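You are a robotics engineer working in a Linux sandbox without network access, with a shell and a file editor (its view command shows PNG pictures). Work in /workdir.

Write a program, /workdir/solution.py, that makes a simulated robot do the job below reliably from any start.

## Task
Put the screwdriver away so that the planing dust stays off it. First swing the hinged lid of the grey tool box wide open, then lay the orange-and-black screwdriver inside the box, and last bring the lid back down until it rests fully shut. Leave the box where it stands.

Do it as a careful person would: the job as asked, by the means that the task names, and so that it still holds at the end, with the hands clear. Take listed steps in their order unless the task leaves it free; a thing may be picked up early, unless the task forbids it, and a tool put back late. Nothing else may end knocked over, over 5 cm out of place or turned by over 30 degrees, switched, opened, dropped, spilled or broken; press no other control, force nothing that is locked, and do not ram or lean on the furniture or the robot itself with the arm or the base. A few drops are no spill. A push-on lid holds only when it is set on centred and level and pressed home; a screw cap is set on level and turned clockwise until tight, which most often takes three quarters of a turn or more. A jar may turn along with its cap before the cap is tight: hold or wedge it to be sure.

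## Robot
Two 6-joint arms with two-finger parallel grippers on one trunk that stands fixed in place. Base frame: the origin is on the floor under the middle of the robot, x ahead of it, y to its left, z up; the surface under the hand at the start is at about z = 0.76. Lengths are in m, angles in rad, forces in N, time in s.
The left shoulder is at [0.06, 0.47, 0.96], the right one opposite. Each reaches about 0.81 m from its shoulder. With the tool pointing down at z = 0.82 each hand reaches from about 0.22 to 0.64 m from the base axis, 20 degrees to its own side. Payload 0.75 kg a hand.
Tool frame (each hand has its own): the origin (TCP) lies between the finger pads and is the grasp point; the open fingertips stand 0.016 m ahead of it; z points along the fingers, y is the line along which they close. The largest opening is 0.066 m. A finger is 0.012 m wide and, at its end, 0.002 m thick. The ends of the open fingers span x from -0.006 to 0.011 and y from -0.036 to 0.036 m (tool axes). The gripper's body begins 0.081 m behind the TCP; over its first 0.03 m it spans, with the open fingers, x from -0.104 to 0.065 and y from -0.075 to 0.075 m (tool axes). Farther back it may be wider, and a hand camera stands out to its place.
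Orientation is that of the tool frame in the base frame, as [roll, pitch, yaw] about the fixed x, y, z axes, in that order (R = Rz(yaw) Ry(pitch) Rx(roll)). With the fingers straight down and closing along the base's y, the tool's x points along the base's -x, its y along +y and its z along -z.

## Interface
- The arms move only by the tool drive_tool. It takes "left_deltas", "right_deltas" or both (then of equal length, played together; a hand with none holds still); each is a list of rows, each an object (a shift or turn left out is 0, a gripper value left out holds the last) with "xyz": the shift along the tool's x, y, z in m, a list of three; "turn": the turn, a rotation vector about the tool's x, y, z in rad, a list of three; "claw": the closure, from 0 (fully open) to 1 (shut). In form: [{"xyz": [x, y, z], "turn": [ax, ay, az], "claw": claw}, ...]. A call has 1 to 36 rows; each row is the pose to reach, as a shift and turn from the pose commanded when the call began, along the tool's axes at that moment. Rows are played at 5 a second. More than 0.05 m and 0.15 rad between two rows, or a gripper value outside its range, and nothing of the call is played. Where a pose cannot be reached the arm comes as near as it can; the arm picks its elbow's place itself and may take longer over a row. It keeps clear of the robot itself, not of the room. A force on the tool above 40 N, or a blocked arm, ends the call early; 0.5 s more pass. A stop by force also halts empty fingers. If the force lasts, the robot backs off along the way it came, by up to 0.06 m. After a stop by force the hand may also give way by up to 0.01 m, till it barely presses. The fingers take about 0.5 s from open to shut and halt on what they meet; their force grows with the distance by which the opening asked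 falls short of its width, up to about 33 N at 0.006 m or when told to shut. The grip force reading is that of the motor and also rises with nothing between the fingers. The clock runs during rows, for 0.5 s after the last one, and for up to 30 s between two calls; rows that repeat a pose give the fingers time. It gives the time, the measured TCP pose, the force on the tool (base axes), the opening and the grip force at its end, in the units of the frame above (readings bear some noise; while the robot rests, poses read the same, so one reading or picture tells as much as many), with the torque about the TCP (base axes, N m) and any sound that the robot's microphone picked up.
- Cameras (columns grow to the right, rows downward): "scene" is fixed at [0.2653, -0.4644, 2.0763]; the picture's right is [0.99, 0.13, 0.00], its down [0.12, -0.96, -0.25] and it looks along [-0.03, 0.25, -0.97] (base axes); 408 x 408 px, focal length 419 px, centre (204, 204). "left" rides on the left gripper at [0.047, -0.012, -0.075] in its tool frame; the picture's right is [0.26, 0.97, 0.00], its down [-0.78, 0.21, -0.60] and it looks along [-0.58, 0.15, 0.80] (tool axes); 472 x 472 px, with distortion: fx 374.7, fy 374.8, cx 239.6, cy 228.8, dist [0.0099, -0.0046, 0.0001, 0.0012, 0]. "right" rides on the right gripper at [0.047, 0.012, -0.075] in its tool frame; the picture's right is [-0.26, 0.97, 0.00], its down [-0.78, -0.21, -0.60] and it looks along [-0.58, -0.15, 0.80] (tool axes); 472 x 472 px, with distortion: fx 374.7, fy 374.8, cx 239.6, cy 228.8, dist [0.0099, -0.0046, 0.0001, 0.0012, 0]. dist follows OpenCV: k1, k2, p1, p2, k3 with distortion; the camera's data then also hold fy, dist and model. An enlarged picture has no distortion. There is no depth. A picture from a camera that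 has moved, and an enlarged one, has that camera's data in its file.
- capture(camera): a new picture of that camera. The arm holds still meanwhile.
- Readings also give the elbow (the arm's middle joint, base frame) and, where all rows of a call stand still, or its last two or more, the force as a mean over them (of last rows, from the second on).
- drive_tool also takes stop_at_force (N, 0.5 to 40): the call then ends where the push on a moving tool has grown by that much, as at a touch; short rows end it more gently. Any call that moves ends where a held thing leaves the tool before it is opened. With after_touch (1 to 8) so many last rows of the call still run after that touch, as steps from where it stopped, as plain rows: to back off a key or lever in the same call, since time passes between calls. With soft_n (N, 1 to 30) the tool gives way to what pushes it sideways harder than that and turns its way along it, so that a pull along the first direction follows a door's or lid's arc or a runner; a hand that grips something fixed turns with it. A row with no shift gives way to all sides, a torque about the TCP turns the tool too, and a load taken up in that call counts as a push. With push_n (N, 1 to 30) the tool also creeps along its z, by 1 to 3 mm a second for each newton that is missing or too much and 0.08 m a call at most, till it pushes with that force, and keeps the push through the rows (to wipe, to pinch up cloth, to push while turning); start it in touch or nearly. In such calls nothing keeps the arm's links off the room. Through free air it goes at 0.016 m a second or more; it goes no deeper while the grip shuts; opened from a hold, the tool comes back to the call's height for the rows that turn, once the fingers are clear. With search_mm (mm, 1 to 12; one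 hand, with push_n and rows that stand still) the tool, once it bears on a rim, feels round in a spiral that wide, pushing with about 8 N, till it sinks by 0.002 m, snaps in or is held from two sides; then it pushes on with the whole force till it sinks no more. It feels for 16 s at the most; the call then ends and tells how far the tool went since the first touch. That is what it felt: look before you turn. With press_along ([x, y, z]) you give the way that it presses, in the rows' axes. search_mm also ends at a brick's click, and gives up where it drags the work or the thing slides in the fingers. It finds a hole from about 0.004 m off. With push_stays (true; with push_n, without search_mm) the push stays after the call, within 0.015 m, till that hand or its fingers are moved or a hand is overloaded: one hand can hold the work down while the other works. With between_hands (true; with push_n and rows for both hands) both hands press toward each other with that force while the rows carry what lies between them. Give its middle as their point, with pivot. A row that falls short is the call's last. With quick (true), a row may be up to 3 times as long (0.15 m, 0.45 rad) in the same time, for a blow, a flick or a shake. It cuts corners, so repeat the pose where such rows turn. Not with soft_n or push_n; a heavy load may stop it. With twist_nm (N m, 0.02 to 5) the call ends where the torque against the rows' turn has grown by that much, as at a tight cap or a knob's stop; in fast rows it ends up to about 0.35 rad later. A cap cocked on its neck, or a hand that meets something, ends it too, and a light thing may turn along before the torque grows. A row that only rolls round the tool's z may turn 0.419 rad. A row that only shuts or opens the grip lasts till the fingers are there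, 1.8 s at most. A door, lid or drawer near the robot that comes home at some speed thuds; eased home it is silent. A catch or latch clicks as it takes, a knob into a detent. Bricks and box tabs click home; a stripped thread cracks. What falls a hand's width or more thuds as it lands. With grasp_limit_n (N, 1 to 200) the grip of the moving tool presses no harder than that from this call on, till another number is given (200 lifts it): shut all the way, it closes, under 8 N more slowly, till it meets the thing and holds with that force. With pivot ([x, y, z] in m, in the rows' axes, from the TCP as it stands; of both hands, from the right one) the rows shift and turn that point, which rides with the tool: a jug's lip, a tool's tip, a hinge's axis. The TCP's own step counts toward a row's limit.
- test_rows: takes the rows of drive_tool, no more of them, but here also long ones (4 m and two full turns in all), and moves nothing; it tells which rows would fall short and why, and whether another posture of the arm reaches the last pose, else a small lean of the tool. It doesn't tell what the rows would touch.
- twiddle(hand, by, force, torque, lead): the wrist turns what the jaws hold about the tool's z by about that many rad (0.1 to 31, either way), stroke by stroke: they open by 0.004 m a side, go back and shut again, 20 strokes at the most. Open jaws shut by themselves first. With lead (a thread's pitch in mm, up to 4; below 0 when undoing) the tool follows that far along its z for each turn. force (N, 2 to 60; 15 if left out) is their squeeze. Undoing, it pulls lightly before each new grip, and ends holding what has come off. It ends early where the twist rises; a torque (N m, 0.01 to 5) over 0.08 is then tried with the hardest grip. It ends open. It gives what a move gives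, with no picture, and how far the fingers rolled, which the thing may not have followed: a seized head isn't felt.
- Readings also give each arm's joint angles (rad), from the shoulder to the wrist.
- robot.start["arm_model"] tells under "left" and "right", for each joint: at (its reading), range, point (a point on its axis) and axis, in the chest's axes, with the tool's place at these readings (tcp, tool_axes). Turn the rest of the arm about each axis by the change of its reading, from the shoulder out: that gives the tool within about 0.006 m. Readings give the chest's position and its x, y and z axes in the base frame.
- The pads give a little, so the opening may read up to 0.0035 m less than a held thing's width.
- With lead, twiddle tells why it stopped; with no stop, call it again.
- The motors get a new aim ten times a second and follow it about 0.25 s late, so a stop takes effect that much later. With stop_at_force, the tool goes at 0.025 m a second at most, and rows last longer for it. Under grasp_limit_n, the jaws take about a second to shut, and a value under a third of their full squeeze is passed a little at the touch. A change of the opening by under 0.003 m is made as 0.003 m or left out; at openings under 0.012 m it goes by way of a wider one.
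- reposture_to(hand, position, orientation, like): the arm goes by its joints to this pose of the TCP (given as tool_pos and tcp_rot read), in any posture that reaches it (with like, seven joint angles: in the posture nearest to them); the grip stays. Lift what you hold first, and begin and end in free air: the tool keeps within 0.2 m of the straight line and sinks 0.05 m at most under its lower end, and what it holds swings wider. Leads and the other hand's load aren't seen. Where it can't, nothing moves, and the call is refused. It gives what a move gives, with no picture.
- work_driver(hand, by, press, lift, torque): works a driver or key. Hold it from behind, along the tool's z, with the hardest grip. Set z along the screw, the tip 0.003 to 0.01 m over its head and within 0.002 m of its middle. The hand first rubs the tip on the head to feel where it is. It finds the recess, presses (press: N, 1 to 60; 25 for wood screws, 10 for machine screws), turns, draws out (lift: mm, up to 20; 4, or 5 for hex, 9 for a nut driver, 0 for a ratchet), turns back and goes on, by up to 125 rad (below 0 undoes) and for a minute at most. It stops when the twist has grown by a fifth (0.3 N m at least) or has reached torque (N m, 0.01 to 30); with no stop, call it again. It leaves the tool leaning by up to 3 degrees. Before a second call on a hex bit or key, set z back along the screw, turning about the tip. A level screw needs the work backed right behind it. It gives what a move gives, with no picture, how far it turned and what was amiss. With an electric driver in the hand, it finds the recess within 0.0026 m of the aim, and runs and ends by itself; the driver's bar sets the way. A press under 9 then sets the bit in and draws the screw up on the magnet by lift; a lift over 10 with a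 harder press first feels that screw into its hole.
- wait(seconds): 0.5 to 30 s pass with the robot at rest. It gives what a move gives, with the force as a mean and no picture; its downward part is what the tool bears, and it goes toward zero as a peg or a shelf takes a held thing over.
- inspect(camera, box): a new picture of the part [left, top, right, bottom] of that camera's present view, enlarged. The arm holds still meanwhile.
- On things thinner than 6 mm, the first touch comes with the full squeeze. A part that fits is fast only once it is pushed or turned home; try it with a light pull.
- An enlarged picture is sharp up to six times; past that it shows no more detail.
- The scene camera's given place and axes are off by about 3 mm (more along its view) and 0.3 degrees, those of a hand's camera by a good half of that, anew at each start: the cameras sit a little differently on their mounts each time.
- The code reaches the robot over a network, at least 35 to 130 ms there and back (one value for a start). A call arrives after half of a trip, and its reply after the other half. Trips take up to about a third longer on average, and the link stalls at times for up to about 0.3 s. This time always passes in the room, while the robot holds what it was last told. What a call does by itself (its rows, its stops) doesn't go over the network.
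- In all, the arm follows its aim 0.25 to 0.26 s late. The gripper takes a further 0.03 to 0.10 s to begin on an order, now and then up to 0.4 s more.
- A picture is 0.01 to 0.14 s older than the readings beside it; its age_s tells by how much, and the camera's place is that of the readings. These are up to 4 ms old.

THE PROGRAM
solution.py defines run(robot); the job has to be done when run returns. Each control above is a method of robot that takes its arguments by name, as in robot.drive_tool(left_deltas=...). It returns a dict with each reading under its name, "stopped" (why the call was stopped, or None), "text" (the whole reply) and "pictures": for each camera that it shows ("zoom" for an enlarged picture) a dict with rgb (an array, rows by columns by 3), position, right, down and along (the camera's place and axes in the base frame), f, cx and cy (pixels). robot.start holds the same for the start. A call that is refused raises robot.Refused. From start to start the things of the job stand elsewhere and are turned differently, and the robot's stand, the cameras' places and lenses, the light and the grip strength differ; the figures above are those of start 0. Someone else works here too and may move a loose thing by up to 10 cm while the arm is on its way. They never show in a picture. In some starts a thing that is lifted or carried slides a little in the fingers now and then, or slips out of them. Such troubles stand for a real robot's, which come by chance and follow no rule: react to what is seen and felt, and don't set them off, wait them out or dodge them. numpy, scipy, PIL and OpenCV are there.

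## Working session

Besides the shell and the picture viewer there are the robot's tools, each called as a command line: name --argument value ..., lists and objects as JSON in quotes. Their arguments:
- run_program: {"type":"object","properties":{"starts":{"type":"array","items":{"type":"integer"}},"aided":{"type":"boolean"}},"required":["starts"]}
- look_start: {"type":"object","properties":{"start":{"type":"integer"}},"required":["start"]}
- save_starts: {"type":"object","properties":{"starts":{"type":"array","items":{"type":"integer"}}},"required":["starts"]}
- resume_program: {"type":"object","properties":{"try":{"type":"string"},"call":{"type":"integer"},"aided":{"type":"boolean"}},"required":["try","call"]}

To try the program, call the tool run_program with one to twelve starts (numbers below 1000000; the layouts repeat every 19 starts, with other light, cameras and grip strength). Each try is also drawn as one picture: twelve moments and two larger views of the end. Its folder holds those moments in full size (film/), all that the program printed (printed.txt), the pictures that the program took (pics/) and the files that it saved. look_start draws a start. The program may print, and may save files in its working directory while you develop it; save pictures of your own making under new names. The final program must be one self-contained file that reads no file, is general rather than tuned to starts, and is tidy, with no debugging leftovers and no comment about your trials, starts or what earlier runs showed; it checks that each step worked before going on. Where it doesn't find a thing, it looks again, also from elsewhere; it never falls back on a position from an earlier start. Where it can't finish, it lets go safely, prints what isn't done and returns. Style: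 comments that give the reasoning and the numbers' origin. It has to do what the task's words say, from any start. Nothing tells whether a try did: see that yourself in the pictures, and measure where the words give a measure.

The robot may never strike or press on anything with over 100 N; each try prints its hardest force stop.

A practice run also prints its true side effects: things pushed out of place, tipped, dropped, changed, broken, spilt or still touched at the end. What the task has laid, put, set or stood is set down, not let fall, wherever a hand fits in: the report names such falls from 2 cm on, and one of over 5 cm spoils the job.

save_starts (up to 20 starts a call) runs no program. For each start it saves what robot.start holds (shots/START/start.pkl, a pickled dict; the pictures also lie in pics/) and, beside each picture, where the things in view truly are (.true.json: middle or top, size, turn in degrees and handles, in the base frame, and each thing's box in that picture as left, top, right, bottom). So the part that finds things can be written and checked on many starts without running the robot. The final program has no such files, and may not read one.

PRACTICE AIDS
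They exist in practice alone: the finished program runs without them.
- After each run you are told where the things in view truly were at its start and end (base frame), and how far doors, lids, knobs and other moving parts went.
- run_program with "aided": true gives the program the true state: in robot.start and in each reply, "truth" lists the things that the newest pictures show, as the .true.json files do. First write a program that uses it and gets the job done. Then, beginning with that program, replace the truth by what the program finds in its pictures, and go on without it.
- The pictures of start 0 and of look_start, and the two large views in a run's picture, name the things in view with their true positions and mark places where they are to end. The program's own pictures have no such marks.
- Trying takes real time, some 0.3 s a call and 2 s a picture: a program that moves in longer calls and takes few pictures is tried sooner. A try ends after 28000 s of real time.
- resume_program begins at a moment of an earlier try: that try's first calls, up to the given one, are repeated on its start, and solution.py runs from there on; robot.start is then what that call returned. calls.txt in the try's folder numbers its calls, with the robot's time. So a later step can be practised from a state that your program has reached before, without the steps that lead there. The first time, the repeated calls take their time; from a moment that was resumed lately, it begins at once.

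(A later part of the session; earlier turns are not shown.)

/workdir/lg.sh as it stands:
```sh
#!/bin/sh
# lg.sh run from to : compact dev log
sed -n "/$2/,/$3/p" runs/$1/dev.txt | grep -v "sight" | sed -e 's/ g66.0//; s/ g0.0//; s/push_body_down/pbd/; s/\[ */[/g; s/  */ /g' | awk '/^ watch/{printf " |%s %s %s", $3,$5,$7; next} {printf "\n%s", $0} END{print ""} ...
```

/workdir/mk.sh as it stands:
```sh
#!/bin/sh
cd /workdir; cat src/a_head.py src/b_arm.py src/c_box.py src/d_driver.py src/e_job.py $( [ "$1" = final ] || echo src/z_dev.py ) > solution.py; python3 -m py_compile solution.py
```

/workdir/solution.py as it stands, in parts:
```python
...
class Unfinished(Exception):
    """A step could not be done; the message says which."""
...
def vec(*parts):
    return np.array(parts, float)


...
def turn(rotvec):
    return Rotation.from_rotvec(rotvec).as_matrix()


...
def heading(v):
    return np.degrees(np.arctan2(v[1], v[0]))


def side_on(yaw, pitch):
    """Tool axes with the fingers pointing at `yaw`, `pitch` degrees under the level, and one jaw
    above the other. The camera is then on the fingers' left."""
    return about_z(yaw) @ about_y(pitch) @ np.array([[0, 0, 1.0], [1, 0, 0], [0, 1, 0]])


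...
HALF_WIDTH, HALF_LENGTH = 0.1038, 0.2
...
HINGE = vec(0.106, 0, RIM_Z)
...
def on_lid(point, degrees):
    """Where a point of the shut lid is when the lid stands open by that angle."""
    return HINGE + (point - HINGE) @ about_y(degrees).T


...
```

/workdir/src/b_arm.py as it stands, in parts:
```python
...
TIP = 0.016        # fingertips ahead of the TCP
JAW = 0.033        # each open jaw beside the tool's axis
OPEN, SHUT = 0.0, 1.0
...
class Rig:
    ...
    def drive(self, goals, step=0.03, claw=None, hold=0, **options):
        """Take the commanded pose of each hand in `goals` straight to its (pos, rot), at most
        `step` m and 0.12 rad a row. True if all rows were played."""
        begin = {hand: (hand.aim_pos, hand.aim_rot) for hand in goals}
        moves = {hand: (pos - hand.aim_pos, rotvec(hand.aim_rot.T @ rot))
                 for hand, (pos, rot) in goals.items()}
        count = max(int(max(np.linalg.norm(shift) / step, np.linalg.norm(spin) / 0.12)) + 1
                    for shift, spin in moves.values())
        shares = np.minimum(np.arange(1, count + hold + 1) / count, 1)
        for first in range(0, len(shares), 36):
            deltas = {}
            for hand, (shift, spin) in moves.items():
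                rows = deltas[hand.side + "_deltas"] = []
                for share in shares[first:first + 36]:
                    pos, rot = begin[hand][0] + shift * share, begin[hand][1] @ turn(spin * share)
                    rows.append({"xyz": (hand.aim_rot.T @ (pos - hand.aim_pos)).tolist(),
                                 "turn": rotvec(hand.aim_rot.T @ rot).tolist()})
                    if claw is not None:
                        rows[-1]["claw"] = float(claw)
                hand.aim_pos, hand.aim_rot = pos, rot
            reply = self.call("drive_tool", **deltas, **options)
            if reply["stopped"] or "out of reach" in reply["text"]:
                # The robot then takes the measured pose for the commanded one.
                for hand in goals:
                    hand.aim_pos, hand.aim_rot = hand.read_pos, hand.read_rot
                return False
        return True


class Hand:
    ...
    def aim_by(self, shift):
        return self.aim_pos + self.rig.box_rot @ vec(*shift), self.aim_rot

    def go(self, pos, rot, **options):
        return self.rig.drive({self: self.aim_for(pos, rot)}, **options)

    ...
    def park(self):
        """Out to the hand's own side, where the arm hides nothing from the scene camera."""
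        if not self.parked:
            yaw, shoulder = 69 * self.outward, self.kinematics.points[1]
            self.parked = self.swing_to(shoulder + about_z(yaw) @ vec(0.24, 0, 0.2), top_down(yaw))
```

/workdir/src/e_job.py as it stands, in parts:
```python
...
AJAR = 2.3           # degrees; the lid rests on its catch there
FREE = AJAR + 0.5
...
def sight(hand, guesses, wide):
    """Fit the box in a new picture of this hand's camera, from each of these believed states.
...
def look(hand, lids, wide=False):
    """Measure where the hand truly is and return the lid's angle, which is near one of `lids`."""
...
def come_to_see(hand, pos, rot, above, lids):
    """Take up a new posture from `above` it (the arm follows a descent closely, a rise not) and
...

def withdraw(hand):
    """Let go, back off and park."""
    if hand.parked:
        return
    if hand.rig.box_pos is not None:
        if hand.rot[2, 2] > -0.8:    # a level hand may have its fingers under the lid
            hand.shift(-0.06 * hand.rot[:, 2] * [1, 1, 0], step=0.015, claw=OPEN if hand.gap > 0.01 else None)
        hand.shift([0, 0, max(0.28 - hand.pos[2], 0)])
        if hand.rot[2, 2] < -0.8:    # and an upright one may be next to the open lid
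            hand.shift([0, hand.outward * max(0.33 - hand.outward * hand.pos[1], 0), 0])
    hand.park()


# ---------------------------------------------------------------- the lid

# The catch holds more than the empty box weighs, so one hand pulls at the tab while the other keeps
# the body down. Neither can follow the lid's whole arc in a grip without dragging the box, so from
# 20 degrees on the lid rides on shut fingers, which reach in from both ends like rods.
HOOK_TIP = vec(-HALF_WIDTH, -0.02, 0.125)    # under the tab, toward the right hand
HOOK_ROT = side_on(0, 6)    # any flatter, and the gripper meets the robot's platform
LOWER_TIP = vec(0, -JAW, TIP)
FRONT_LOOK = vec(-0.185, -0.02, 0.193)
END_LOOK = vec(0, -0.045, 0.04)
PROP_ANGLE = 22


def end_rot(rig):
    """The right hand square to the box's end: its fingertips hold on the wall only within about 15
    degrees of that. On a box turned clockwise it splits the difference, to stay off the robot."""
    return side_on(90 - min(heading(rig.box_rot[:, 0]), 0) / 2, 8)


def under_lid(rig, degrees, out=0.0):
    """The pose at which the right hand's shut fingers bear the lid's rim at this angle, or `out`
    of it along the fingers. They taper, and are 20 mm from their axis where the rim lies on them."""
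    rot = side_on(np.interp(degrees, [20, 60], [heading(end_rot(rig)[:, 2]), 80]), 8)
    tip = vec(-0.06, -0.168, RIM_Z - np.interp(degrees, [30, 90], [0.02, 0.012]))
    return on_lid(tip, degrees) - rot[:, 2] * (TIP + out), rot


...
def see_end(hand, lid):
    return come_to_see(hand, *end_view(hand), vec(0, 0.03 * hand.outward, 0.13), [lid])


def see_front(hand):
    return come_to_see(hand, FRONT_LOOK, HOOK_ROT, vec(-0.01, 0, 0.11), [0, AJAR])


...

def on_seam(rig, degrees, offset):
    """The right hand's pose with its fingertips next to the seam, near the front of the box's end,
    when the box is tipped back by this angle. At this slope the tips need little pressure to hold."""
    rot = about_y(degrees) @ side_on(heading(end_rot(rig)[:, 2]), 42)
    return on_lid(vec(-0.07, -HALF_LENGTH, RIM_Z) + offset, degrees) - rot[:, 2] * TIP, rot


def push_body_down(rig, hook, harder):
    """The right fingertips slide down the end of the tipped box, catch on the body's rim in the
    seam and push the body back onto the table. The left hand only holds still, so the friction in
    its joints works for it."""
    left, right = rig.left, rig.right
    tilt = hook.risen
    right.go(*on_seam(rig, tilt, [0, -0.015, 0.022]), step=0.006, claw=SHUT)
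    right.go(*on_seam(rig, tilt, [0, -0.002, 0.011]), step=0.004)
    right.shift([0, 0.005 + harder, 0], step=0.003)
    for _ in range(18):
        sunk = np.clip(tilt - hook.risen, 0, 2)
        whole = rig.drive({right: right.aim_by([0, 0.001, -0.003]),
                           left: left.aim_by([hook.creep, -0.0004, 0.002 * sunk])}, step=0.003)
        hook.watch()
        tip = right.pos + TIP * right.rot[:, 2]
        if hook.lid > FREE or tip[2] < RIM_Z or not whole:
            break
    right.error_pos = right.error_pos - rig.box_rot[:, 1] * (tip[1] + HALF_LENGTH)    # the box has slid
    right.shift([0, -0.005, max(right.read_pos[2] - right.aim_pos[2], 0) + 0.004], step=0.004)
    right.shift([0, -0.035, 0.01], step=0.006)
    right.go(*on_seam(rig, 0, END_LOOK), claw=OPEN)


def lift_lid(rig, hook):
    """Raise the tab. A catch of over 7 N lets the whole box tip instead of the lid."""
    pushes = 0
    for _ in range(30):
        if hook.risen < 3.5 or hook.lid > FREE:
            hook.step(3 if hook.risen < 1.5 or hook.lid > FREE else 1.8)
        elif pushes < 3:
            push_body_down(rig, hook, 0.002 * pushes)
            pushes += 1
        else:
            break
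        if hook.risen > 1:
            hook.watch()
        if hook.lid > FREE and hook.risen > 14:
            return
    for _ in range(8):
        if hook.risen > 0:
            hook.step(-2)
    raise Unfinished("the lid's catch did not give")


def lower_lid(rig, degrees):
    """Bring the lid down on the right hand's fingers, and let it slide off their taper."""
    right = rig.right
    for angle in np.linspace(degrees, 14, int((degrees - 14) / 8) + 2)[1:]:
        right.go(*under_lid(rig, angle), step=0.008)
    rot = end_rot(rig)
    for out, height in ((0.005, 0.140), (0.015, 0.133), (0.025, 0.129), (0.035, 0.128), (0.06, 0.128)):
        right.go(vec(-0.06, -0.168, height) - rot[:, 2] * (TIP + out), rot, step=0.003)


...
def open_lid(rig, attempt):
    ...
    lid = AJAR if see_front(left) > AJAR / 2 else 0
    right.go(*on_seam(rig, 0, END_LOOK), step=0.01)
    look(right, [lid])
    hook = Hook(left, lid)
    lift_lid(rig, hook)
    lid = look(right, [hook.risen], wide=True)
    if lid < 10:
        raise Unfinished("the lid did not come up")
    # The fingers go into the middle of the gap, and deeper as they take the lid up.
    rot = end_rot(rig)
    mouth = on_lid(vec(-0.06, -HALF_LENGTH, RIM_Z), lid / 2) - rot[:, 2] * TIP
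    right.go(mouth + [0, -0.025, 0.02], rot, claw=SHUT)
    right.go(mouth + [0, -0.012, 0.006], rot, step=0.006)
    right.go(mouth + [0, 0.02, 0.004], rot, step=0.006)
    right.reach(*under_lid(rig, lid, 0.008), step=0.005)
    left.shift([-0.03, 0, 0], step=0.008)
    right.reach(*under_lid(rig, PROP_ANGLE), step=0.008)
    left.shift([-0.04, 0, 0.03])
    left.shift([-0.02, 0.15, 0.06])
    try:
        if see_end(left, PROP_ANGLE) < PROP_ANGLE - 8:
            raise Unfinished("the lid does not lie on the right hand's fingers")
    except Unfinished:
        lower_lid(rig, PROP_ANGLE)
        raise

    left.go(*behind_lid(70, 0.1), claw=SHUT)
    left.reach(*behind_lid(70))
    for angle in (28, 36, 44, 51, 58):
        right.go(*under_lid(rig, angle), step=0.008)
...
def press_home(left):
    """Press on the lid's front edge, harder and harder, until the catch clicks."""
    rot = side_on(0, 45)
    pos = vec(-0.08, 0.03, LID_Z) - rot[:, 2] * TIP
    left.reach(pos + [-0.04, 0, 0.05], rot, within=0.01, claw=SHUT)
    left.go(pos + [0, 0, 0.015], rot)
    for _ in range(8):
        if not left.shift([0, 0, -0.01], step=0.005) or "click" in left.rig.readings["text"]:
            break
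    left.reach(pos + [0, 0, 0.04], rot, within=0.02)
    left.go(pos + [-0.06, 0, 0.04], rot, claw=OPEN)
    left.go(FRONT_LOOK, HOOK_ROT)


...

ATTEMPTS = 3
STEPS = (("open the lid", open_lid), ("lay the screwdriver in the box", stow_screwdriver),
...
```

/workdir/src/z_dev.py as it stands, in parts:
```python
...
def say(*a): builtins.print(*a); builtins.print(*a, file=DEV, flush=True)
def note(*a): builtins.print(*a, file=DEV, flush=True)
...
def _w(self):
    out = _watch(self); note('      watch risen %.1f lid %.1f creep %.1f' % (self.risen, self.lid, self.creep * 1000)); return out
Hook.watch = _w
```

```bash
cd /workdir
python3 - <<'EOF'
s=open('src/b_arm.py').read()
s=s.replace('''                for hand in goals:
                    hand.aim_pos, hand.aim_rot = hand.read_pos, hand.read_rot
''','''                for hand in (self.left, self.right) if reply["stopped"] else goals:
                    hand.aim_pos, hand.aim_rot = hand.read_pos, hand.read_rot
''')
open('src/b_arm.py','w').write(s)

s=open('src/e_job.py').read()
a=s.index('def withdraw(hand):'); b=s.index('def end_rot(rig):')
s=s[:a]+'''def withdraw(hand):
    """Back off and park. The swing to the parking place dips, so it begins well clear of the lid."""
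    if hand.parked:
        return
    if hand.rig.box_pos is not None:
        upright = hand.rot[2, 2] < -0.8
        if not upright:    # the fingers may be under the lid
            hand.shift(-0.06 * hand.rot[:, 2] * [1, 1, 0], step=0.015)
        hand.shift([0, 0, max(0.28 - hand.pos[2], 0)])
        if upright:
            hand.shift([0, hand.outward * max(0.33 - hand.outward * hand.pos[1], 0), 0])
        elif abs(hand.pos[1]) < HALF_LENGTH:
            hand.shift([0, 0.1 * hand.outward, max(0.43 - hand.pos[2], 0)])
    hand.park()


# ---------------------------------------------------------------- the lid

# The catch may hold more than the empty box weighs, so the left hand lifts the tab while the right
# keeps the body down. Neither can follow the lid's whole arc without dragging the box, so from 15
# degrees on the lid rides on shut fingers, which reach in from both ends like rods.
HOOK_TIP = vec(-HALF_WIDTH, -0.014, 0.125)    # under the tab, a little toward the right hand
LOWER_TIP = vec(0, -JAW, TIP)
END_LOOK = vec(0, -0.045, 0.04)
PROP_ANGLE = 22


def front_rot(rig):
    """The left hand square to the box's front, unless that takes its wrist, 0.25 m behind the
    fingers, past the end of its reach at y = -0.06. Any flatter, it meets the robot's platform."""
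    tab = rig.box_pos + rig.box_rot @ HOOK_TIP
    most = np.degrees(np.arcsin(np.clip((tab[1] + 0.06) / 0.25, -1, 1)))
    return side_on(np.clip(most - heading(rig.box_rot[:, 0]), -20, 0), 6)


'''+s[b:]
a=s.index('def see_front(hand):'); b=s.index('def on_seam(')
s=s[:a]+'''def front_view(rig):
    rot = front_rot(rig)
    return HOOK_TIP + [0, 0, 0.06] - 0.082 * rot[:, 2], rot


def see_front(hand):
    return come_to_see(hand, *front_view(hand.rig), vec(0, 0.04, 0.14), [0, AJAR])


class Hook:
    """The left hand's lower fingertip under the tab. The jaws stay open, so the camera keeps its
    view; a pinch would have to slant, and then works itself off the tab."""

    def __init__(self, hand, lid):
        self.hand, self.lid, self.rot = hand, lid, front_rot(hand.rig)
        self.creep = self.lead = 0.0
        pos = on_lid(HOOK_TIP - [0, 0, 0.005], lid) - self.rot @ LOWER_TIP
        for offset in ([-0.04, 0, 0.025], [-0.018, 0, 0.012]):
            hand.go(pos + offset, self.rot, step=0.01)
            look(hand, [lid])
        for _ in range(4):    # the jaws clear tab and top by only 6 mm each
            hand.go(pos + [-0.014, 0, 0], self.rot, step=0.004)
            look(hand, [lid])
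            if hand.pos[2] < pos[2] + 0.002:
                break
        # The tab is 6 mm deep and the camera judges depth to 3 mm, so the hand goes on until it
        # sees the box give way.
        hand.shift([pos[0] - 0.002 - hand.pos[0], 0, 0], step=0.004)
        look(hand, [lid])
        untouched = hand.error_pos
        for _ in range(8):
            hand.shift([0.0025, 0, 0], step=0.004)
            look(hand, [lid])
            given = (untouched - hand.error_pos) @ hand.rig.box_rot[:, 0]
            if given > 0.0012 or hand.pos[0] > pos[0] + 0.006:
                break
        # Where on the shut lid the fingertip was set, and where it was last seen.
        self.seat = self.spot = np.r_[on_lid(self.tip, -lid)[:2], HOOK_TIP[2]]

    @property
    def tip(self):
        return self.hand.pos + self.hand.rot @ LOWER_TIP

    @property
    def risen(self):
        """By how many degrees the tab has come up, be it with the lid alone or with the whole box."""
        return np.degrees(np.arcsin((self.tip[2] - self.seat[2]) / (HINGE[0] - self.seat[0])))

    def watch(self):
        """Measure the lid's angle on the body, and how far the fingertip has crept from its seat."""
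        hand, guesses = self.hand, []
        for lid in (0, max(self.risen, AJAR)):
            spin = np.radians([0, lid - self.risen, 0])
            shift = on_lid(self.spot, lid) - turn(spin) @ hand.rot @ LOWER_TIP - hand.pos
            guesses.append(np.r_[shift, spin, lid])
        state = sight(hand, guesses, False)
        if state is None:
            state = sight(hand, guesses, True)
        if state is None:
            raise Unfinished("the left camera lost the tab")
        self.lid = state[6]
        self.spot = on_lid(hand.pos + state[:3] + turn(state[3:6]) @ hand.rot @ LOWER_TIP, -self.lid)
        self.creep = max(self.seat[0] - self.spot[0], 0)
        if self.spot[2] > self.seat[2] + 0.005:
            raise Unfinished("the tab slipped off the finger")

    def step(self, degrees):
        """Move the tab by this angle from where it has got to; the arm sticks and then starts."""
        self.lead = min(self.lead + self.creep / 2, 0.012)
        tip = on_lid(self.seat, self.risen + degrees)
        tip[0] = max(tip[0] + self.lead, self.tip[0] + self.creep if self.creep > 0.001 else -1)
        self.hand.go(tip - self.rot @ LOWER_TIP, self.rot, step=0.004)


'''+s[b:]
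s=s.replace('''        sunk = np.clip(tilt - hook.risen, 0, 2)
        whole = rig.drive({right: right.aim_by([0, 0.001, -0.003]),
                           left: left.aim_by([hook.creep, -0.0004, 0.002 * sunk])}, step=0.003)
''','''        # The left hand leans against the right one's push, unless it nears the end of the tab.
        follow = [hook.creep, 0.001 if hook.spot[1] < -0.027 else -0.0004,
                  0.002 * np.clip(tilt - hook.risen, 0, 2)]
        whole = rig.drive({right: right.aim_by([0, 0.001, -0.003]), left: left.aim_by(follow)}, step=0.003)
''')
a=s.index('def lift_lid('); b=s.index('def lower_lid(')
s=s[:a]+'''def lift_lid(rig, hook):
    """Raise the tab. A catch of over 7 N lets the whole box tip instead of the lid."""
    pushes = 0
    for _ in range(30):
        if hook.lid > FREE:
            for _ in range(3):    # the jolt of the catch may have shaken the finger half off
                if hook.creep > 0.002:
                    hook.step(0)
                    hook.watch()
            if hook.risen > 14:
                return
            hook.step(3)
        elif hook.risen < 3.5:
            hook.step(3 if hook.risen < 1.5 else 1.8)
        elif pushes < 3:
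            push_body_down(rig, hook, 0.002 * pushes)
            pushes += 1
        else:
            break
        if hook.risen > 1:
            hook.watch()
    for _ in range(8):
        if hook.risen > 0:
            hook.step(-2)
    raise Unfinished("the lid's catch did not give")


'''+s[b:]
a=s.index('    # The fingers go into the middle of the gap'); b=s.index('    try:\n        if see_end(left, PROP')
s=s[:a]+'''    # The fingers go in 6 mm under the rim: once they bear it, going deeper would drag the box.
    right.go(*under_lid(rig, lid + 4, 0.06), claw=SHUT)
    right.go(*under_lid(rig, lid - 2, 0.042), step=0.006)
    right.go(*under_lid(rig, lid - 2), step=0.006)
    left.shift([-0.025, 0, 0], step=0.008)
    right.reach(*under_lid(rig, PROP_ANGLE), step=0.008)
    withdraw(left)
'''+s[b:]
s=s.replace("left.go(FRONT_LOOK, HOOK_ROT)","left.go(*front_view(left.rig))")
s=s.replace("ATTEMPTS = 3","ATTEMPTS = 4")
open('src/e_job.py','w').write(s)
s=open('src/z_dev.py').read()
s=s.replace("note('      watch risen %.1f lid %.1f creep %.1f' % (self.risen, self.lid, self.creep * 1000))","note('      watch risen %.1f lid %.1f creep %.1f,%.0f' % (self.risen, self.lid, self.creep * 1000, self.spot[1] * 1000))")
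s+='''
def _stepwrap(name, fn):
    def wrapped(rig, attempt):
        def where():
            b, l = TRUTH.get('tool box'), TRUTH.get('tool box lid')
            return b and 'box %s %s lid %s' % (b['centre'][:2], b['yaw'], l['now'])
        say('== %s %d call %d t %.0f' % (fn.__name__, attempt, len(LOG), rig.readings['time_s']), where())
        fn(rig, attempt)
    return name, wrapped
STEPS = tuple(_stepwrap(*s) for s in STEPS)
'''
open('src/z_dev.py','w').write(s)
EOF
./mk.sh; grep -n "HOOK_ROT\|FRONT_LOOK" solution.py
```

```text
(no output)
```

```bash
cd /workdir; python3 - <<'EOF'
s=open('src/e_job.py').read()
a=s.index('        self.lead = min(self.lead'); b=s.index('def on_seam(')
s=s[:a]+'''        tip = on_lid(self.seat, self.risen + degrees) + [self.creep, 0, 0]
        if self.lid > FREE:    # the box may have slid as the catch gave
            tip += self.tip - on_lid(self.seat, self.risen)
        self.hand.go(tip - self.rot @ LOWER_TIP, self.rot, step=0.004)


'''+s[b:]
s=s.replace("        self.creep = self.lead = 0.0\n","        self.creep = 0.0\n")
open('src/e_job.py','w').write(s)
EOF
./mk.sh
```

```text
(no output)
```

run_program --starts '[2,7,15,17]' --aided true

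```text
start 2: the program ran to its end; ended at 272 s after 186 calls; force stops 0; side effects: none; picture: runs/045_start2/film.png
truly, at the start (base frame, m): tool box lid middle [0.363, 0.057, 0.927], turned to -0.0 degrees (shut 0.0, open 105.0); cross screwdriver middle [0.422, -0.384, 0.775], turned -98.0 degrees; tool box middle [0.364, 0.057, 0.821], turned -86.0 degrees
truly, at the end (base frame, m): tool box lid middle [0.372, 0.077, 0.927], turned to -0.0 degrees (shut 0.0, open 105.0); cross screwdriver middle [0.372, 0.045, 0.779], turned 96.0 degrees; tool box middle [0.373, 0.077, 0.822], turned -86.0 degrees
truly, parts that move: tool box lid turns from 0 (shut) to 105 (open) degrees: -0 at the start, -0 to 105 on the way, -0 at the end
== open_lid 0 call 0 t 0 box [0.364, 0.057] -86.0 lid -0.0
== stow_screwdriver 0 call 92 t 118 box [0.369, 0.074] -87.0 lid 105.0
== shut_lid 0 call 133 t 180 box [0.371, 0.076] -87.0 lid 105.0
The screwdriver lies in the tool box and the lid is shut.

start 7: the program ran to its end; ended at 280 s after 180 calls; force stops 2, the hardest at 40 N; side effects: none; picture: runs/045_start7/film.png
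truly, at the start (base frame, m): tool box lid middle [0.364, -0.048, 0.927], turned to -0.0 degrees (shut 0.0, open 105.0); cross screwdriver middle [0.369, -0.394, 0.775], turned -123.0 degrees; tool box middle [0.365, -0.048, 0.821], turned -79.0 degrees
truly, at the end (base frame, m): tool box lid middle [0.371, -0.035, 0.927], turned to -0.0 degrees (shut 0.0, open 105.0); cross screwdriver middle [0.384, -0.098, 0.779], turned 103.0 degrees; tool box middle [0.372, -0.035, 0.822], turned -77.0 degrees
truly, parts that move: tool box lid turns from 0 (shut) to 105 (open) degrees: -0 at the start, -0 to 105 on the way, -0 at the end
== open_lid 0 call 0 t 0 box [0.365, -0.048] -79.0 lid -0.0
== stow_screwdriver 0 call 88 t 121 box [0.37, -0.038] -79.0 lid 105.0
== shut_lid 0 call 128 t 185 box [0.37, -0.038] -79.0 lid 105.0
The screwdriver lies in the tool box and the lid is shut.

start 15: the program ran to its end; ended at 269 s after 195 calls; force stops 0; side effects: none; picture: runs/045_start15/film.png
truly, at the start (base frame, m): tool box lid middle [0.322, 0.171, 0.927], turned to -0.0 degrees (shut 0.0, open 105.0); cross screwdriver middle [0.326, -0.216, 0.775], turned -1.0 degrees; tool box middle [0.323, 0.171, 0.821], turned -86.0 degrees
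truly, at the end (base frame, m): tool box lid middle [0.323, 0.185, 0.927], turned to -0.0 degrees (shut 0.0, open 105.0); cross screwdriver middle [0.33, 0.165, 0.779], turned 94.0 degrees; tool box middle [0.324, 0.186, 0.822], turned -85.0 degrees
truly, parts that move: tool box lid turns from 0 (shut) to 105 (open) degrees: -0 at the start, -0 to 105 on the way, -0 at the end
== open_lid 0 call 0 t 0 box [0.323, 0.171] -86.0 lid -0.0
== stow_screwdriver 0 call 99 t 116 box [0.323, 0.184] -86.0 lid 105.0
== shut_lid 0 call 142 t 178 box [0.323, 0.184] -86.0 lid 105.0
The screwdriver lies in the tool box and the lid is shut.

start 17: the program ran to its end; ended at 367 s after 288 calls; force stops 3, the hardest at 40 N; side effects: none; picture: runs/045_start17/film.png
truly, at the start (base frame, m): tool box lid middle [0.424, -0.012, 0.927], turned to -0.0 degrees (shut 0.0, open 105.0); cross screwdriver middle [0.477, -0.363, 0.768], turned -157.0 degrees; tool box middle [0.425, -0.012, 0.821], turned -92.0 degrees
truly, at the end (base frame, m): tool box lid middle [0.438, -0.003, 0.927], turned to -0.0 degrees (shut 0.0, open 105.0); cross screwdriver middle [0.44, -0.041, 0.772], turned 85.0 degrees; tool box middle [0.439, -0.003, 0.822], turned -90.0 degrees
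truly, parts that move: tool box lid turns from 0 (shut) to 105 (open) degrees: -0 at the start, -0 to 105 on the way, -0 at the end; planer depth knob turns from 0 (shut) to 300 (open) degrees: 75 at the start, 75 to 75 on the way, 75 at the end; planer front shoe slides from 0 (shut) to 2 (open) mm: 0.5 at the start, 0.5 to 0.5 on the way, 0.5 at the end
== open_lid 0 call 0 t 0 box [0.425, -0.012] -92.0 lid -0.0
Trying to open the lid: the lid's catch did not give.
== open_lid 1 call 104 t 104 box [0.438, -0.006] -90.0 lid 2.3
== stow_screwdriver 0 call 187 t 206 box [0.437, -0.004] -90.0 lid 105.0
== shut_lid 0 call 230 t 272 box [0.437, -0.004] -90.0 lid 105.0
The screwdriver lies in the tool box and the lid is shut.
```

View /workdir/runs/045_start7/film.png

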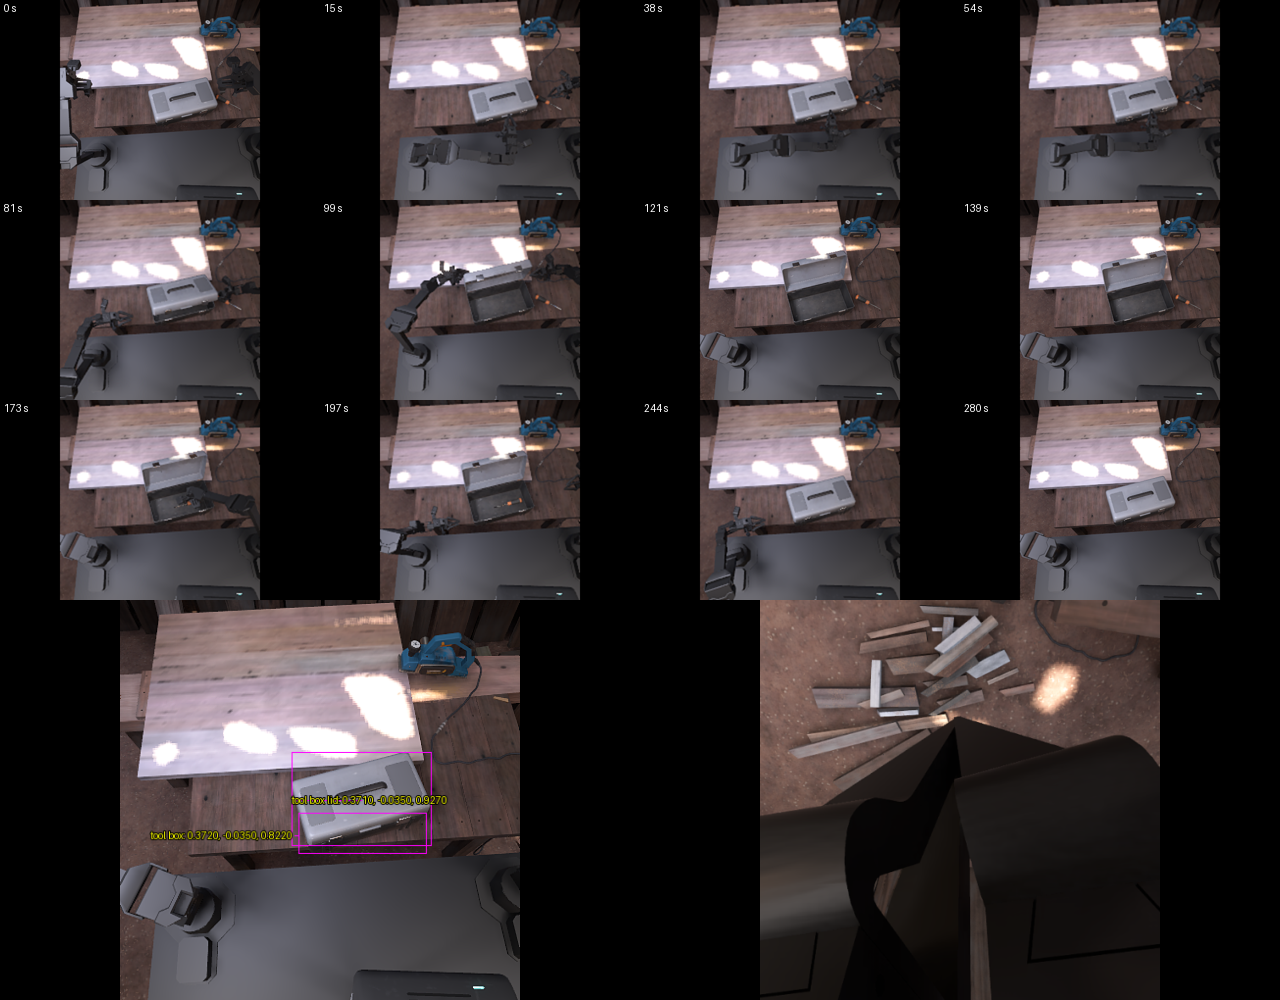

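```bash
cd /workdir; cp solution.py sol_045.py; grep -H '!!\|))' runs/045_*/dev.txt | cut -c1-220; ./lg.sh 045_start17 " step l" "open_lid 1" 200 | tail -45
```

```text
runs/045_start15/dev.txt:   !! 106 right hand out of reach, approached as far as the arm can: row 4 (row 4: the arm is stretched; short by 0.023 m and 0.0 rad)
runs/045_start15/dev.txt:   !! 125 right hand out of reach, approached as far as the arm can: row 10 (row 10: the arm is stretched; short by 0.004 m and 0.0 rad)
runs/045_start15/dev.txt:   !! 140 right hand out of reach, approached as far as the arm can: row 4 (row 4: the arm is stretched; short by 0.014 m and 0.0 rad)
runs/045_start15/dev.txt:   )) 186 heard: click
runs/045_start15/dev.txt:   !! 194 left hand out of reach, approached as far as the arm can: row 6 (row 6: joint 5 at its end (1 is at the shoulder); short by 0.02 m and 0.0 rad)
runs/045_start17/dev.txt:   !! 29 stopped in row 3 (left hand): the force on the tool passed its limit at 40 N (the readings are from after the stop); the commanded pose is now the measured one
runs/045_start17/dev.txt:   !! 37 stopped in row 3 (left hand): the force on the tool passed its limit at 40 N (the readings are from after the stop); the commanded pose is now the measured one
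runs/045_start17/dev.txt:   !! 51 stopped in row 2 (left hand): the force on the tool passed its limit at 40 N (the readings are from after the stop); the commanded pose is now the measured one
runs/045_start17/dev.txt:   )) 279 heard: click
runs/045_start2/dev.txt:   )) 177 heard: click
runs/045_start7/dev.txt:   !! 35 stopped in row 3 (left hand): the force on the tool passed its limit at 40 N (the readings are from after the stop); the commanded pose is now the measured one
runs/045_start7/dev.txt:   !! 40 stopped in row 3 (left hand): the force on the tool passed its limit at 40 N (the readings are from after the stop); the commanded pose is now the measured one
runs/045_start7/dev.txt:   )) 172 heard: click
244 carry_lid l [211 184 260] p8 lag [-5 -2 44] F [23 -2 -6] r [93 -182 291] p8 lag [2 2 9] F [-18 -4 0] g0.0 | box [0.437, -0.004] -90 t0 lid 102.3
245 carry_lid l [191 183 288] p8 lag [-8 -4 35] F [31 -4 -2] r [83 -182 277] p8 lag [-5 0 23] F [20 3 -4] g0.0 | box [0.437, -0.004] -90 t0 lid 94.8
246 carry_lid l [167 181 295] p8 lag [-9 -5 29] F [27 -2 -1] r [52 -184 287] p8 lag [-5 0 21] F [18 2 -4] g0.0 | box [0.437, -0.004] -90 t0 lid 87.2
247 carry_lid l [142 178 299] p8 lag [-8 -3 27] F [24 -2 -2] r [29 -183 278] p8 lag [-4 0 19] F [18 3 -5] g0.0 | box [0.437, -0.004] -90 t0 lid 78.4
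248 carry_lid l [117 179 302] p8 lag [-6 -1 26] F [21 -4 -2] r [9 -183 266] p8 lag [-3 -1 17] F [17 2 -5] g0.0 | box [0.437, -0.004] -90 t0 lid 70.6
249 carry_lid l [93 180 304] p8 lag [-5 0 23] F [19 -3 -2] r [-10 -185 251] p8 lag [-3 1 15] F [13 2 -4] g0.0 | box [0.437, -0.004] -90 t0 lid 54.7
250 carry_lid l [70 180 300] p8 lag [-5 1 22] F [19 -3 -2] r [-25 -185 244] p7 lag [-3 2 2] F [2 0 5] g0.0 | box [0.437, -0.004] -90 t0 lid 49.5
251 shut_lid l [67 276 319] p7 lag [-5 2 18] F [17 -2 -2] | box [0.437, -0.004] -90 t0 lid 49.1
252 lower_lid r [-39 -183 213] p8 lag [-1 1 2] F [1 -1 5] | box [0.437, -0.004] -90 t0 lid 39.8
253 lower_lid r [-50 -184 189] p8 lag [0 1 3] F [3 0 5] | box [0.437, -0.004] -90 t0 lid 30.8
254 lower_lid r [-56 -184 169] p8 lag [0 1 3] F [4 0 4] | box [0.439, -0.003] -90 t0 lid 22.8
255 lower_lid r [-61 -184 145] p8 lag [1 2 5] F [1 -2 4] | box [0.439, -0.003] -90 t0 lid 13.7
256 lower_lid r [-61 -186 144] p8 lag [2 -1 5] F [0 2 3] | box [0.439, -0.003] -90 t0 lid 12.7
257 lower_lid r [-59 -199 138] p8 lag [1 -1 4] F [3 4 3] | box [0.439, -0.003] -90 t0 lid 7.6
258 lower_lid r [-59 -209 133] p8 lag [1 -1 5] F [7 2 0] | box [0.439, -0.003] -90 t0 lid 3.7
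259 lower_lid r [-60 -218 133] p8 lag [0 -1 8] F [9 2 -5] | box [0.439, -0.003] -90 t0 lid 2.3
260 lower_lid r [-60 -243 133] p8 lag [1 -1 14] F [12 3 -12] | box [0.439, -0.003] -90 t0 lid 2.3
261 withdraw r [-61 -303 135] p8 lag [2 -1 12] F [3 1 -9] | box [0.439, -0.003] -90 t0 lid 2.3
262 withdraw r [-59 -304 277] p8 lag [0 0 15] F [-1 1 -10] | box [0.439, -0.003] -90 t0 lid 2.3
263 swing_to r [-284 -700 393] p87 lag [228 394 -102] F [0 0 -10] | box [0.439, -0.003] -90 t0 lid 2.3
264 shut_lid l [-86 309 195] p11 lag [-1 1 1] F [5 0 3] g65.7 | box [0.439, -0.003] -90 t0 lid 2.3
265 withdraw l [-91 366 194] p12 lag [2 2 2] F [-11 -4 4] g65.7 | box [0.439, -0.003] -90 t0 lid 2.3
266 withdraw l [-89 368 270] p11 lag [1 1 12] F [-1 -1 -10] g65.7 | box [0.439, -0.003] -90 t0 lid 2.3
267 swing_to l [-285 711 388] p86 lag [194 -343 -106] F [2 1 -8] g65.7 | box [0.439, -0.003] -90 t0 lid 2.3
268 swing_to l [-184 29 327] p6 lag [-105 669 73] F [0 13 0] g65.7 | box [0.439, -0.003] -90 t0 lid 2.3
269 come_to_see l [-186 -14 193] p6 lag [-1 -3 7] F [0 16 4] g65.7 | box [0.439, -0.003] -90 t0 lid 2.3
271 press_home l [-133 28 222] p45 lag [1 -1 25] F [0 0 -7] | box [0.439, -0.003] -90 t0 lid 2.3
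272 press_home l [-131 28 239] p45 lag [1 1 26] F [-2 0 -8] | box [0.439, -0.003] -90 t0 lid 2.3
273 press_home l [-92 31 230] p44 lag [2 0 2] F [0 -2 6] | box [0.439, -0.003] -90 t0 lid 2.3
274 press_home l [-92 31 220] p44 lag [1 0 2] F [0 -3 6] | box [0.439, -0.003] -90 t0 lid 2.3
275 press_home l [-92 31 209] p45 lag [1 0 2] F [0 -3 6] | box [0.439, -0.003] -90 t0 lid 2.3
276 press_home l [-92 31 199] p44 lag [1 0 3] F [1 -3 6] | box [0.439, -0.003] -90 t0 lid 2.3
277 press_home l [-91 31 192] p44 lag [1 0 -1] F [1 -4 9] | box [0.439, -0.003] -90 t0 lid 2.2
278 press_home l [-90 29 190] p43 lag [-1 2 -8] F [1 -4 12] | box [0.439, -0.003] -90 t0 lid 1.4
279 press_home l [-89 28 185] p43 lag [-1 2 -14] F [-1 -6 16] | box [0.439, -0.003] -90 t0 lid -0.0
 )) 279 heard: click
280 press_home l [-94 34 201] p47 lag [1 -1 16] F [-4 11 -4] | box [0.439, -0.003] -90 t0 lid -0.0
281 press_home l [-91 29 217] p46 lag [1 0 28] F [0 1 -8] | box [0.439, -0.003] -90 t0 lid -0.0
282 press_home l [-150 27 237] p44 lag [-1 3 22] F [5 -20 0] | box [0.439, -0.003] -90 t0 lid -0.0
283 press_home l [-184 -8 207] p6 lag [-2 -3 8] F [1 17 3] | box [0.439, -0.003] -90 t0 lid -0.0
285 withdraw l [-240 -11 208] p5 lag [-3 -2 7] F [3 16 3] | box [0.439, -0.003] -90 t0 lid -0.0
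286 withdraw l [-241 -15 260] p5 lag [-2 2 27] F [1 1 -8] | box [0.439, -0.003] -90 t0 lid -0.0
287 withdraw l [-242 78 439] p6 lag [-1 9 17] F [1 -10 -1] | box [0.439, -0.003] -90 t0 lid -0.0
288 swing_to l [-299 702 378] p83 lag [52 -615 79] F [6 11 10] | box [0.439, -0.003] -90 t0 lid -0.0
The screwdriver lies in the tool box and the lid is shut.
```

```bash
cd /workdir; sed -n '/^2[0-9] /,/^104 /p' runs/045_start17/dev.txt | grep -v sight | sed -e 's/ g66.0//; s/ g0.0//; s/push_body_down/pbd/; s/\[ */[/g; s/  */ /g' | awk '/^ watch/{printf " |%s %s %s", $3,$5,$7; next} {printf "\n%s", $0} END{print ""}' | cut -c1-190 | head -64; echo; sed -n '/^26 /,/^60 /p' runs/045_start7/dev.txt | grep -v sight | sed -e 's/ g66.0//; s/ g0.0//; s/push_body_down/pbd/; s/\[ */[/g; s/  */ /g' | awk '/^ watch/{printf " |%s %s %s", $3,$5,$7; next} {printf "\n%s", $0} END{print ""}' | cut -c1-190 | head -24
```

```text
20 __init__ l [-119 -16 153] p6 lag [7 -2 8] F [-8 14 5] | box [0.425, -0.012] -92 t0 lid -0.0
22 __init__ l [-118 -16 153] p6 lag [8 -1 8] F [-8 18 5] | box [0.427, -0.013] -91 t0 lid -0.0
24 step l [-118 -15 156] p6 lag [6 0 16] F [-5 17 2] | box [0.429, -0.013] -91 t0 lid -0.0
25 step l [-117 -14 158] p6 lag [4 -1 26] F [-2 7 -5] | box [0.429, -0.013] -91 t0 lid -0.0
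26 step l [-117 -14 159] p6 lag [3 -2 36] F [0 3 -10] | box [0.429, -0.013] -91 t0 lid 0.0
27 step l [-117 -14 159] p7 lag [0 -3 47] F [1 -24 -21] | box [0.429, -0.013] -91 t0 lid 0.1
28 step l [-117 -14 159] p7 lag [-2 -4 58] F [4 -29 -26] | box [0.429, -0.013] -91 t0 lid 0.1
29 step l [-118 -14 160] p7 lag [-4 -5 68] F [0 2 -1] | box [0.428, -0.013] -91 t0 lid 0.0
 !! 29 stopped in row 3 (left hand): the force on the tool passed its limit at 40 N (the readings are from after the stop); the commanded pose is now the measured one
30 step l [-118 -14 159] p7 lag [-2 -1 11] F [2 -4 -7] | box [0.428, -0.013] -91 t0 lid 0.0
31 step l [-118 -14 159] p6 lag [-3 -2 22] F [3 -11 -14] | box [0.428, -0.013] -91 t0 lid 0.1
32 step l [-118 -14 159] p6 lag [-4 -3 33] F [4 -1 -18] | box [0.428, -0.013] -91 t0 lid 0.1
33 step l [-118 -14 160] p6 lag [-4 -4 44] F [4 -19 -25] | box [0.428, -0.013] -91 t0 lid 0.1
34 step l [-119 -15 161] p6 lag [-5 -5 54] F [4 -11 -29] | box [0.427, -0.013] -91 t1 lid 0.1
35 step l [-120 -16 164] p6 lag [-3 -4 62] F [5 -16 -33] | box [0.426, -0.014] -91 t1 lid 0.1 |1.1 -0.0 0.0,-14
37 step l [-122 -17 164] p6 lag [-1 -2 73] F [-1 2 -1] | box [0.424, -0.014] -91 t1 lid 0.1
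 !! 37 stopped in row 3 (left hand): the force on the tool passed its limit at 40 N (the readings are from after the stop); the commanded pose is now the measured one |1.2 -0.0 0.0,-14
39 step l [-122 -16 162] p7 lag [3 1 13] F [-1 -14 -9] | box [0.424, -0.014] -91 t0 lid 0.1
40 step l [-121 -15 161] p7 lag [5 2 25] F [-2 -18 -16] | box [0.425, -0.013] -91 t0 lid 0.0
41 step l [-117 -15 168] p6 lag [3 1 29] F [1 -23 -18] | box [0.427, -0.013] -91 t2 lid 0.1 |2.2 -0.0 0.0,-14
43 step l [-116 -14 171] p6 lag [0 0 33] F [4 -18 -19] | box [0.428, -0.013] -91 t3 lid 0.1 |3.0 -0.0 0.0,-15
45 step l [-116 -13 171] p6 lag [-3 -1 39] F [5 -19 -24] | box [0.427, -0.012] -91 t3 lid 0.1 |3.2 -0.0 0.0,-14
47 step l [-117 -13 171] p6 lag [-5 -3 46] F [4 -21 -26] | box [0.427, -0.012] -91 t3 lid 0.1 |3.2 -0.0 0.0,-14
49 step l [-119 -15 172] p6 lag [-5 -3 51] F [4 -10 -27] | box [0.424, -0.013] -91 t3 lid 0.1 |3.5 -0.0 0.0,-16
51 step l [-121 -15 171] p7 lag [-3 -3 59] F [-1 3 -1] | box [0.422, -0.013] -91 t3 lid 0.1
 !! 51 stopped in row 2 (left hand): the force on the tool passed its limit at 40 N (the readings are from after the stop); the commanded pose is now the measured one |3.2 -0.0 0.0,-15
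53 step l [-121 -15 170] p7 lag [2 0 8] F [-2 -9 -6] | box [0.422, -0.013] -91 t3 lid 0.1 |2.8 -0.0 0.0,-14
55 step l [-121 -16 170] p6 lag [4 1 14] F [-3 5 -7] | box [0.423, -0.013] -91 t3 lid 0.1 |2.9 -0.0 0.0,-14
57 step l [-119 -15 172] p6 lag [4 1 19] F [-2 -1 -10] | box [0.424, -0.013] -91 t3 lid 0.1 |3.4 -0.0 0.0,-14
59 step l [-118 -15 173] p6 lag [4 2 25] F [-1 -8 -14] | box [0.424, -0.013] -91 t3 lid 0.1 |3.5 -0.0 0.0,-14
61 pbd r [-68 -229 169] p42 lag [1 2 -1] F [-14 -4 0] | box [0.425, -0.013] -91 t4 lid 0.1
62 pbd r [-68 -217 156] p42 lag [1 4 -1] F [-12 -9 3] | box [0.425, -0.012] -91 t4 lid 0.1
63 pbd r [-68 -214 155] p42 lag [0 7 0] F [-12 -11 3] | box [0.427, -0.01] -91 t4 lid 0.1
64 pbd l [-114 -11 174] p6 lag [-1 -3 24] F [0 -3 -13] r [-67 -213 152] p42 lag [-1 7 0] F [-13 -13 3] | box [0.429, -0.009] -91 t4 lid 0.1 |3.8 -0.0 0.0,-15
66 pbd l [-113 -10 174] p6 lag [-2 -4 24] F [0 0 -13] r [-66 -212 150] p42 lag [-2 7 -1] F [-10 -12 5] | box [0.429, -0.008] -91 t4 lid 0.1 |3.9 -0.0 0.0,-16
68 pbd l [-112 -9 174] p6 lag [-2 -5 24] F [0 8 -12] r [-65 -210 148] p42 lag [-2 6 -2] F [-7 -12 7] | box [0.43, -0.007] -91 t4 lid 0.1 |3.8 -0.0 0.0,-16
70 pbd l [-111 -8 173] p7 lag [-3 -6 25] F [-1 9 -12] r [-65 -209 148] p42 lag [-2 6 -5] F [-8 -13 9] | box [0.431, -0.005] -91 t3 lid 0.1 |3.6 0.0 0.0,-17
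72 pbd l [-110 -7 172] p7 lag [-5 -8 26] F [-2 13 -13] r [-64 -208 146] p42 lag [-3 6 -6] F [-10 -14 9] | box [0.432, -0.004] -91 t3 lid 0.2 |3.4 0.0 0.0,-19
74 pbd l [-113 -12 178] p6 lag [-2 -3 20] F [0 7 -10] r [-67 -204 140] p42 lag [0 2 -3] F [-7 -6 5] | box [0.436, -0.005] -91 t0 lid 4.7 |5.0 4.7 1.7,-20
76 pbd r [-69 -214 140] p42 lag [1 -1 5] F [-1 2 -6] | box [0.436, -0.005] -91 t0 lid 4.9
77 pbd r [-65 -247 149] p42 lag [-2 -2 5] F [14 6 -7] | box [0.436, -0.005] -91 t0 lid 5.2
78 pbd r [-70 -257 175] p42 lag [-2 -2 4] F [14 5 -5] g65.7 | box [0.436, -0.005] -91 t0 lid 5.4 |5.8 5.3 1.6,-21
80 step l [-111 -16 191] p6 lag [0 0 19] F [1 -17 -11] | box [0.436, -0.005] -91 t0 lid 8.1 |8.4 7.8 0.8,-25
82 step l [-110 -16 199] p6 lag [1 0 21] F [-1 -6 -11] | box [0.436, -0.005] -91 t0 lid 10.5 |10.8 11.2 1.6,-25
84 step l [-107 -16 209] p6 lag [3 0 22] F [-3 2 -11] | box [0.436, -0.005] -91 t0 lid 13.3 |13.5 14.1 2.1,-25
86 step l [-106 -16 211] p6 lag [4 1 20] F [-4 3 -10] | box [0.436, -0.005] -91 t0 lid 13.7 |14.0 14.5 1.6,-26
88 step l [-102 -17 220] p6 lag [4 2 22] F [-3 1 -10] | box [0.437, -0.006] -91 t0 lid 16.5 |16.6 17.3 1.1,-27
90 step l [-101 -17 221] p6 lag [3 2 14] F [-3 7 -7] | box [0.437, -0.006] -91 t0 lid 16.8
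91 step l [-101 -17 222] p6 lag [2 1 6] F [-2 2 -2] | box [0.437, -0.006] -91 t0 lid 16.9
92 step l [-101 -17 222] p6 lag [1 1 -1] F [-2 5 0] | box [0.437, -0.006] -91 t0 lid 16.9
93 step l [-102 -17 219] p6 lag [1 1 -6] F [-3 4 3] | box [0.437, -0.006] -91 t0 lid 16.0
94 step l [-103 -18 214] p6 lag [1 1 -8] F [-2 -4 3] | box [0.437, -0.006] -91 t0 lid 14.8
95 step l [-105 -19 205] p6 lag [3 1 -6] F [-2 1 2] | box [0.437, -0.006] -91 t0 lid 12.2
96 step l [-106 -19 198] p6 lag [3 2 -6] F [-4 2 2] | box [0.438, -0.006] -90 t0 lid 10.1
97 step l [-106 -20 189] p6 lag [4 2 -4] F [-4 8 3] | box [0.438, -0.006] -90 t0 lid 7.6
Trying to open the lid: the lid's catch did not give.
98 withdraw r [-69 -301 176] p42 lag [-2 -3 4] F [14 3 -5] g65.7 | box [0.438, -0.006] -90 t0 lid 7.6
99 withdraw r [-72 -303 274] p42 lag [1 -1 10] F [-1 1 -9] g65.7 | box [0.438, -0.006] -90 t0 lid 7.5
100 swing_to r [-260 -705 396] p86 lag [200 396 -112] F [2 -1 -10] g65.7 | box [0.438, -0.006] -90 t0 lid 7.4
101 withdraw l [-160 -18 184] p6 lag [-2 1 0] F [2 -10 -2] | box [0.438, -0.006] -90 t0 lid 2.3
102 withdraw l [-162 -18 265] p6 lag [0 2 15] F [2 1 -8] | box [0.438, -0.006] -90 t0 lid 2.3
103 withdraw l [-165 78 441] p6 lag [3 5 4] F [1 -15 2] | box [0.438, -0.006] -90 t0 lid 2.3
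104 swing_to l [-303 710 374] p82 lag [124 -630 71] F [1 0 -9] | box [0.438, -0.006] -90 t0 lid 2.3


26 __init__ l [-117 -12 151] p6 lag [10 2 12] F [-6 -6 1] g65.7 | box [0.365, -0.048] -79 t0 lid -0.0
28 __init__ l [-115 -13 151] p6 lag [10 2 13] F [-5 -9 0] g65.9 | box [0.367, -0.048] -79 t0 lid -0.0
30 step l [-117 -12 150] p6 lag [10 2 24] F [-4 2 -4] g65.9 | box [0.368, -0.047] -79 t0 lid -0.0
31 step l [-116 -10 150] p7 lag [8 0 35] F [-2 -4 -10] g65.9 | box [0.37, -0.046] -79 t0 lid -0.0
32 step l [-114 -11 157] p6 lag [5 -2 39] F [-2 -1 -11] g65.9 | box [0.371, -0.046] -79 t0 lid -0.0
33 step l [-114 -11 160] p6 lag [1 -4 47] F [0 -7 -15] g65.9 | box [0.371, -0.046] -79 t0 lid 0.1
34 step l [-114 -11 160] p6 lag [-2 -6 58] F [0 -22 -22] g65.9 | box [0.371, -0.046] -79 t0 lid 0.2
35 step l [-115 -12 159] p7 lag [-4 -7 70] F [1 3 0] g65.9 | box [0.37, -0.046] -79 t0 lid 0.0
 !! 35 stopped in row 3 (left hand): the force on the tool passed its limit at 40 N (the readings are from after the stop); the commanded pose is now the measured one
36 step l [-116 -12 159] p6 lag [-1 -1 11] F [1 -20 -7] g65.9 | box [0.37, -0.046] -79 t0 lid -0.0
37 step l [-117 -11 161] p6 lag [-2 -3 20] F [2 -3 -10] g65.9 | box [0.37, -0.046] -79 t0 lid 0.0
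38 step l [-117 -11 161] p6 lag [-2 -4 31] F [1 -6 -15] g65.9 | box [0.37, -0.046] -79 t0 lid 0.1
39 step l [-117 -11 162] p7 lag [-1 -5 42] F [0 -25 -22] g65.9 | box [0.37, -0.046] -79 t0 lid 0.1
40 step l [-118 -11 161] p7 lag [-1 -6 54] F [0 4 -1] g65.9 | box [0.37, -0.047] -79 t0 lid 0.0
 !! 40 stopped in row 3 (left hand): the force on the tool passed its limit at 40 N (the readings are from after the stop); the commanded pose is now the measured one
41 step l [-118 -11 161] p7 lag [0 -1 11] F [-2 -13 -6] g65.9 | box [0.37, -0.047] -79 t0 lid 0.0
42 step l [-118 -11 162] p7 lag [1 -2 21] F [1 -4 -11] g65.9 | box [0.37, -0.047] -79 t0 lid 0.2
43 step l [-118 -11 163] p6 lag [2 -3 31] F [-3 -12 -15] g65.9 | box [0.37, -0.047] -79 t0 lid 0.5
44 step l [-118 -13 179] p5 lag [3 -3 25] F [-1 -2 -12] g65.9 | box [0.37, -0.047] -79 t0 lid 4.9 |5.4 4.7 2.0,-18
46 step l [-116 -15 192] p6 lag [4 -1 24] F [-2 -2 -11] g65.9 | box [0.37, -0.047] -79 t0 lid 8.4 |9.0 9.3 1.0,-20
48 step l [-113 -15 204] p6 lag [5 0 23] F [-3 0 -10] g65.9 | box [0.37, -0.047] -79 t0 lid 11.6 |12.1 12.5 0.6,-21
50 step l [-110 -16 215] p6 lag [5 1 22] F [-2 -1 -10] g65.9 | box [0.37, -0.047] -79 t0 lid 14.8 |15.3 15.6 0.0,-22
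53 open_lid r [-60 -242 168] p9 lag [3 -1 0] F [-12 2 5] | box [0.37, -0.047] -79 t0 lid 15.4
```

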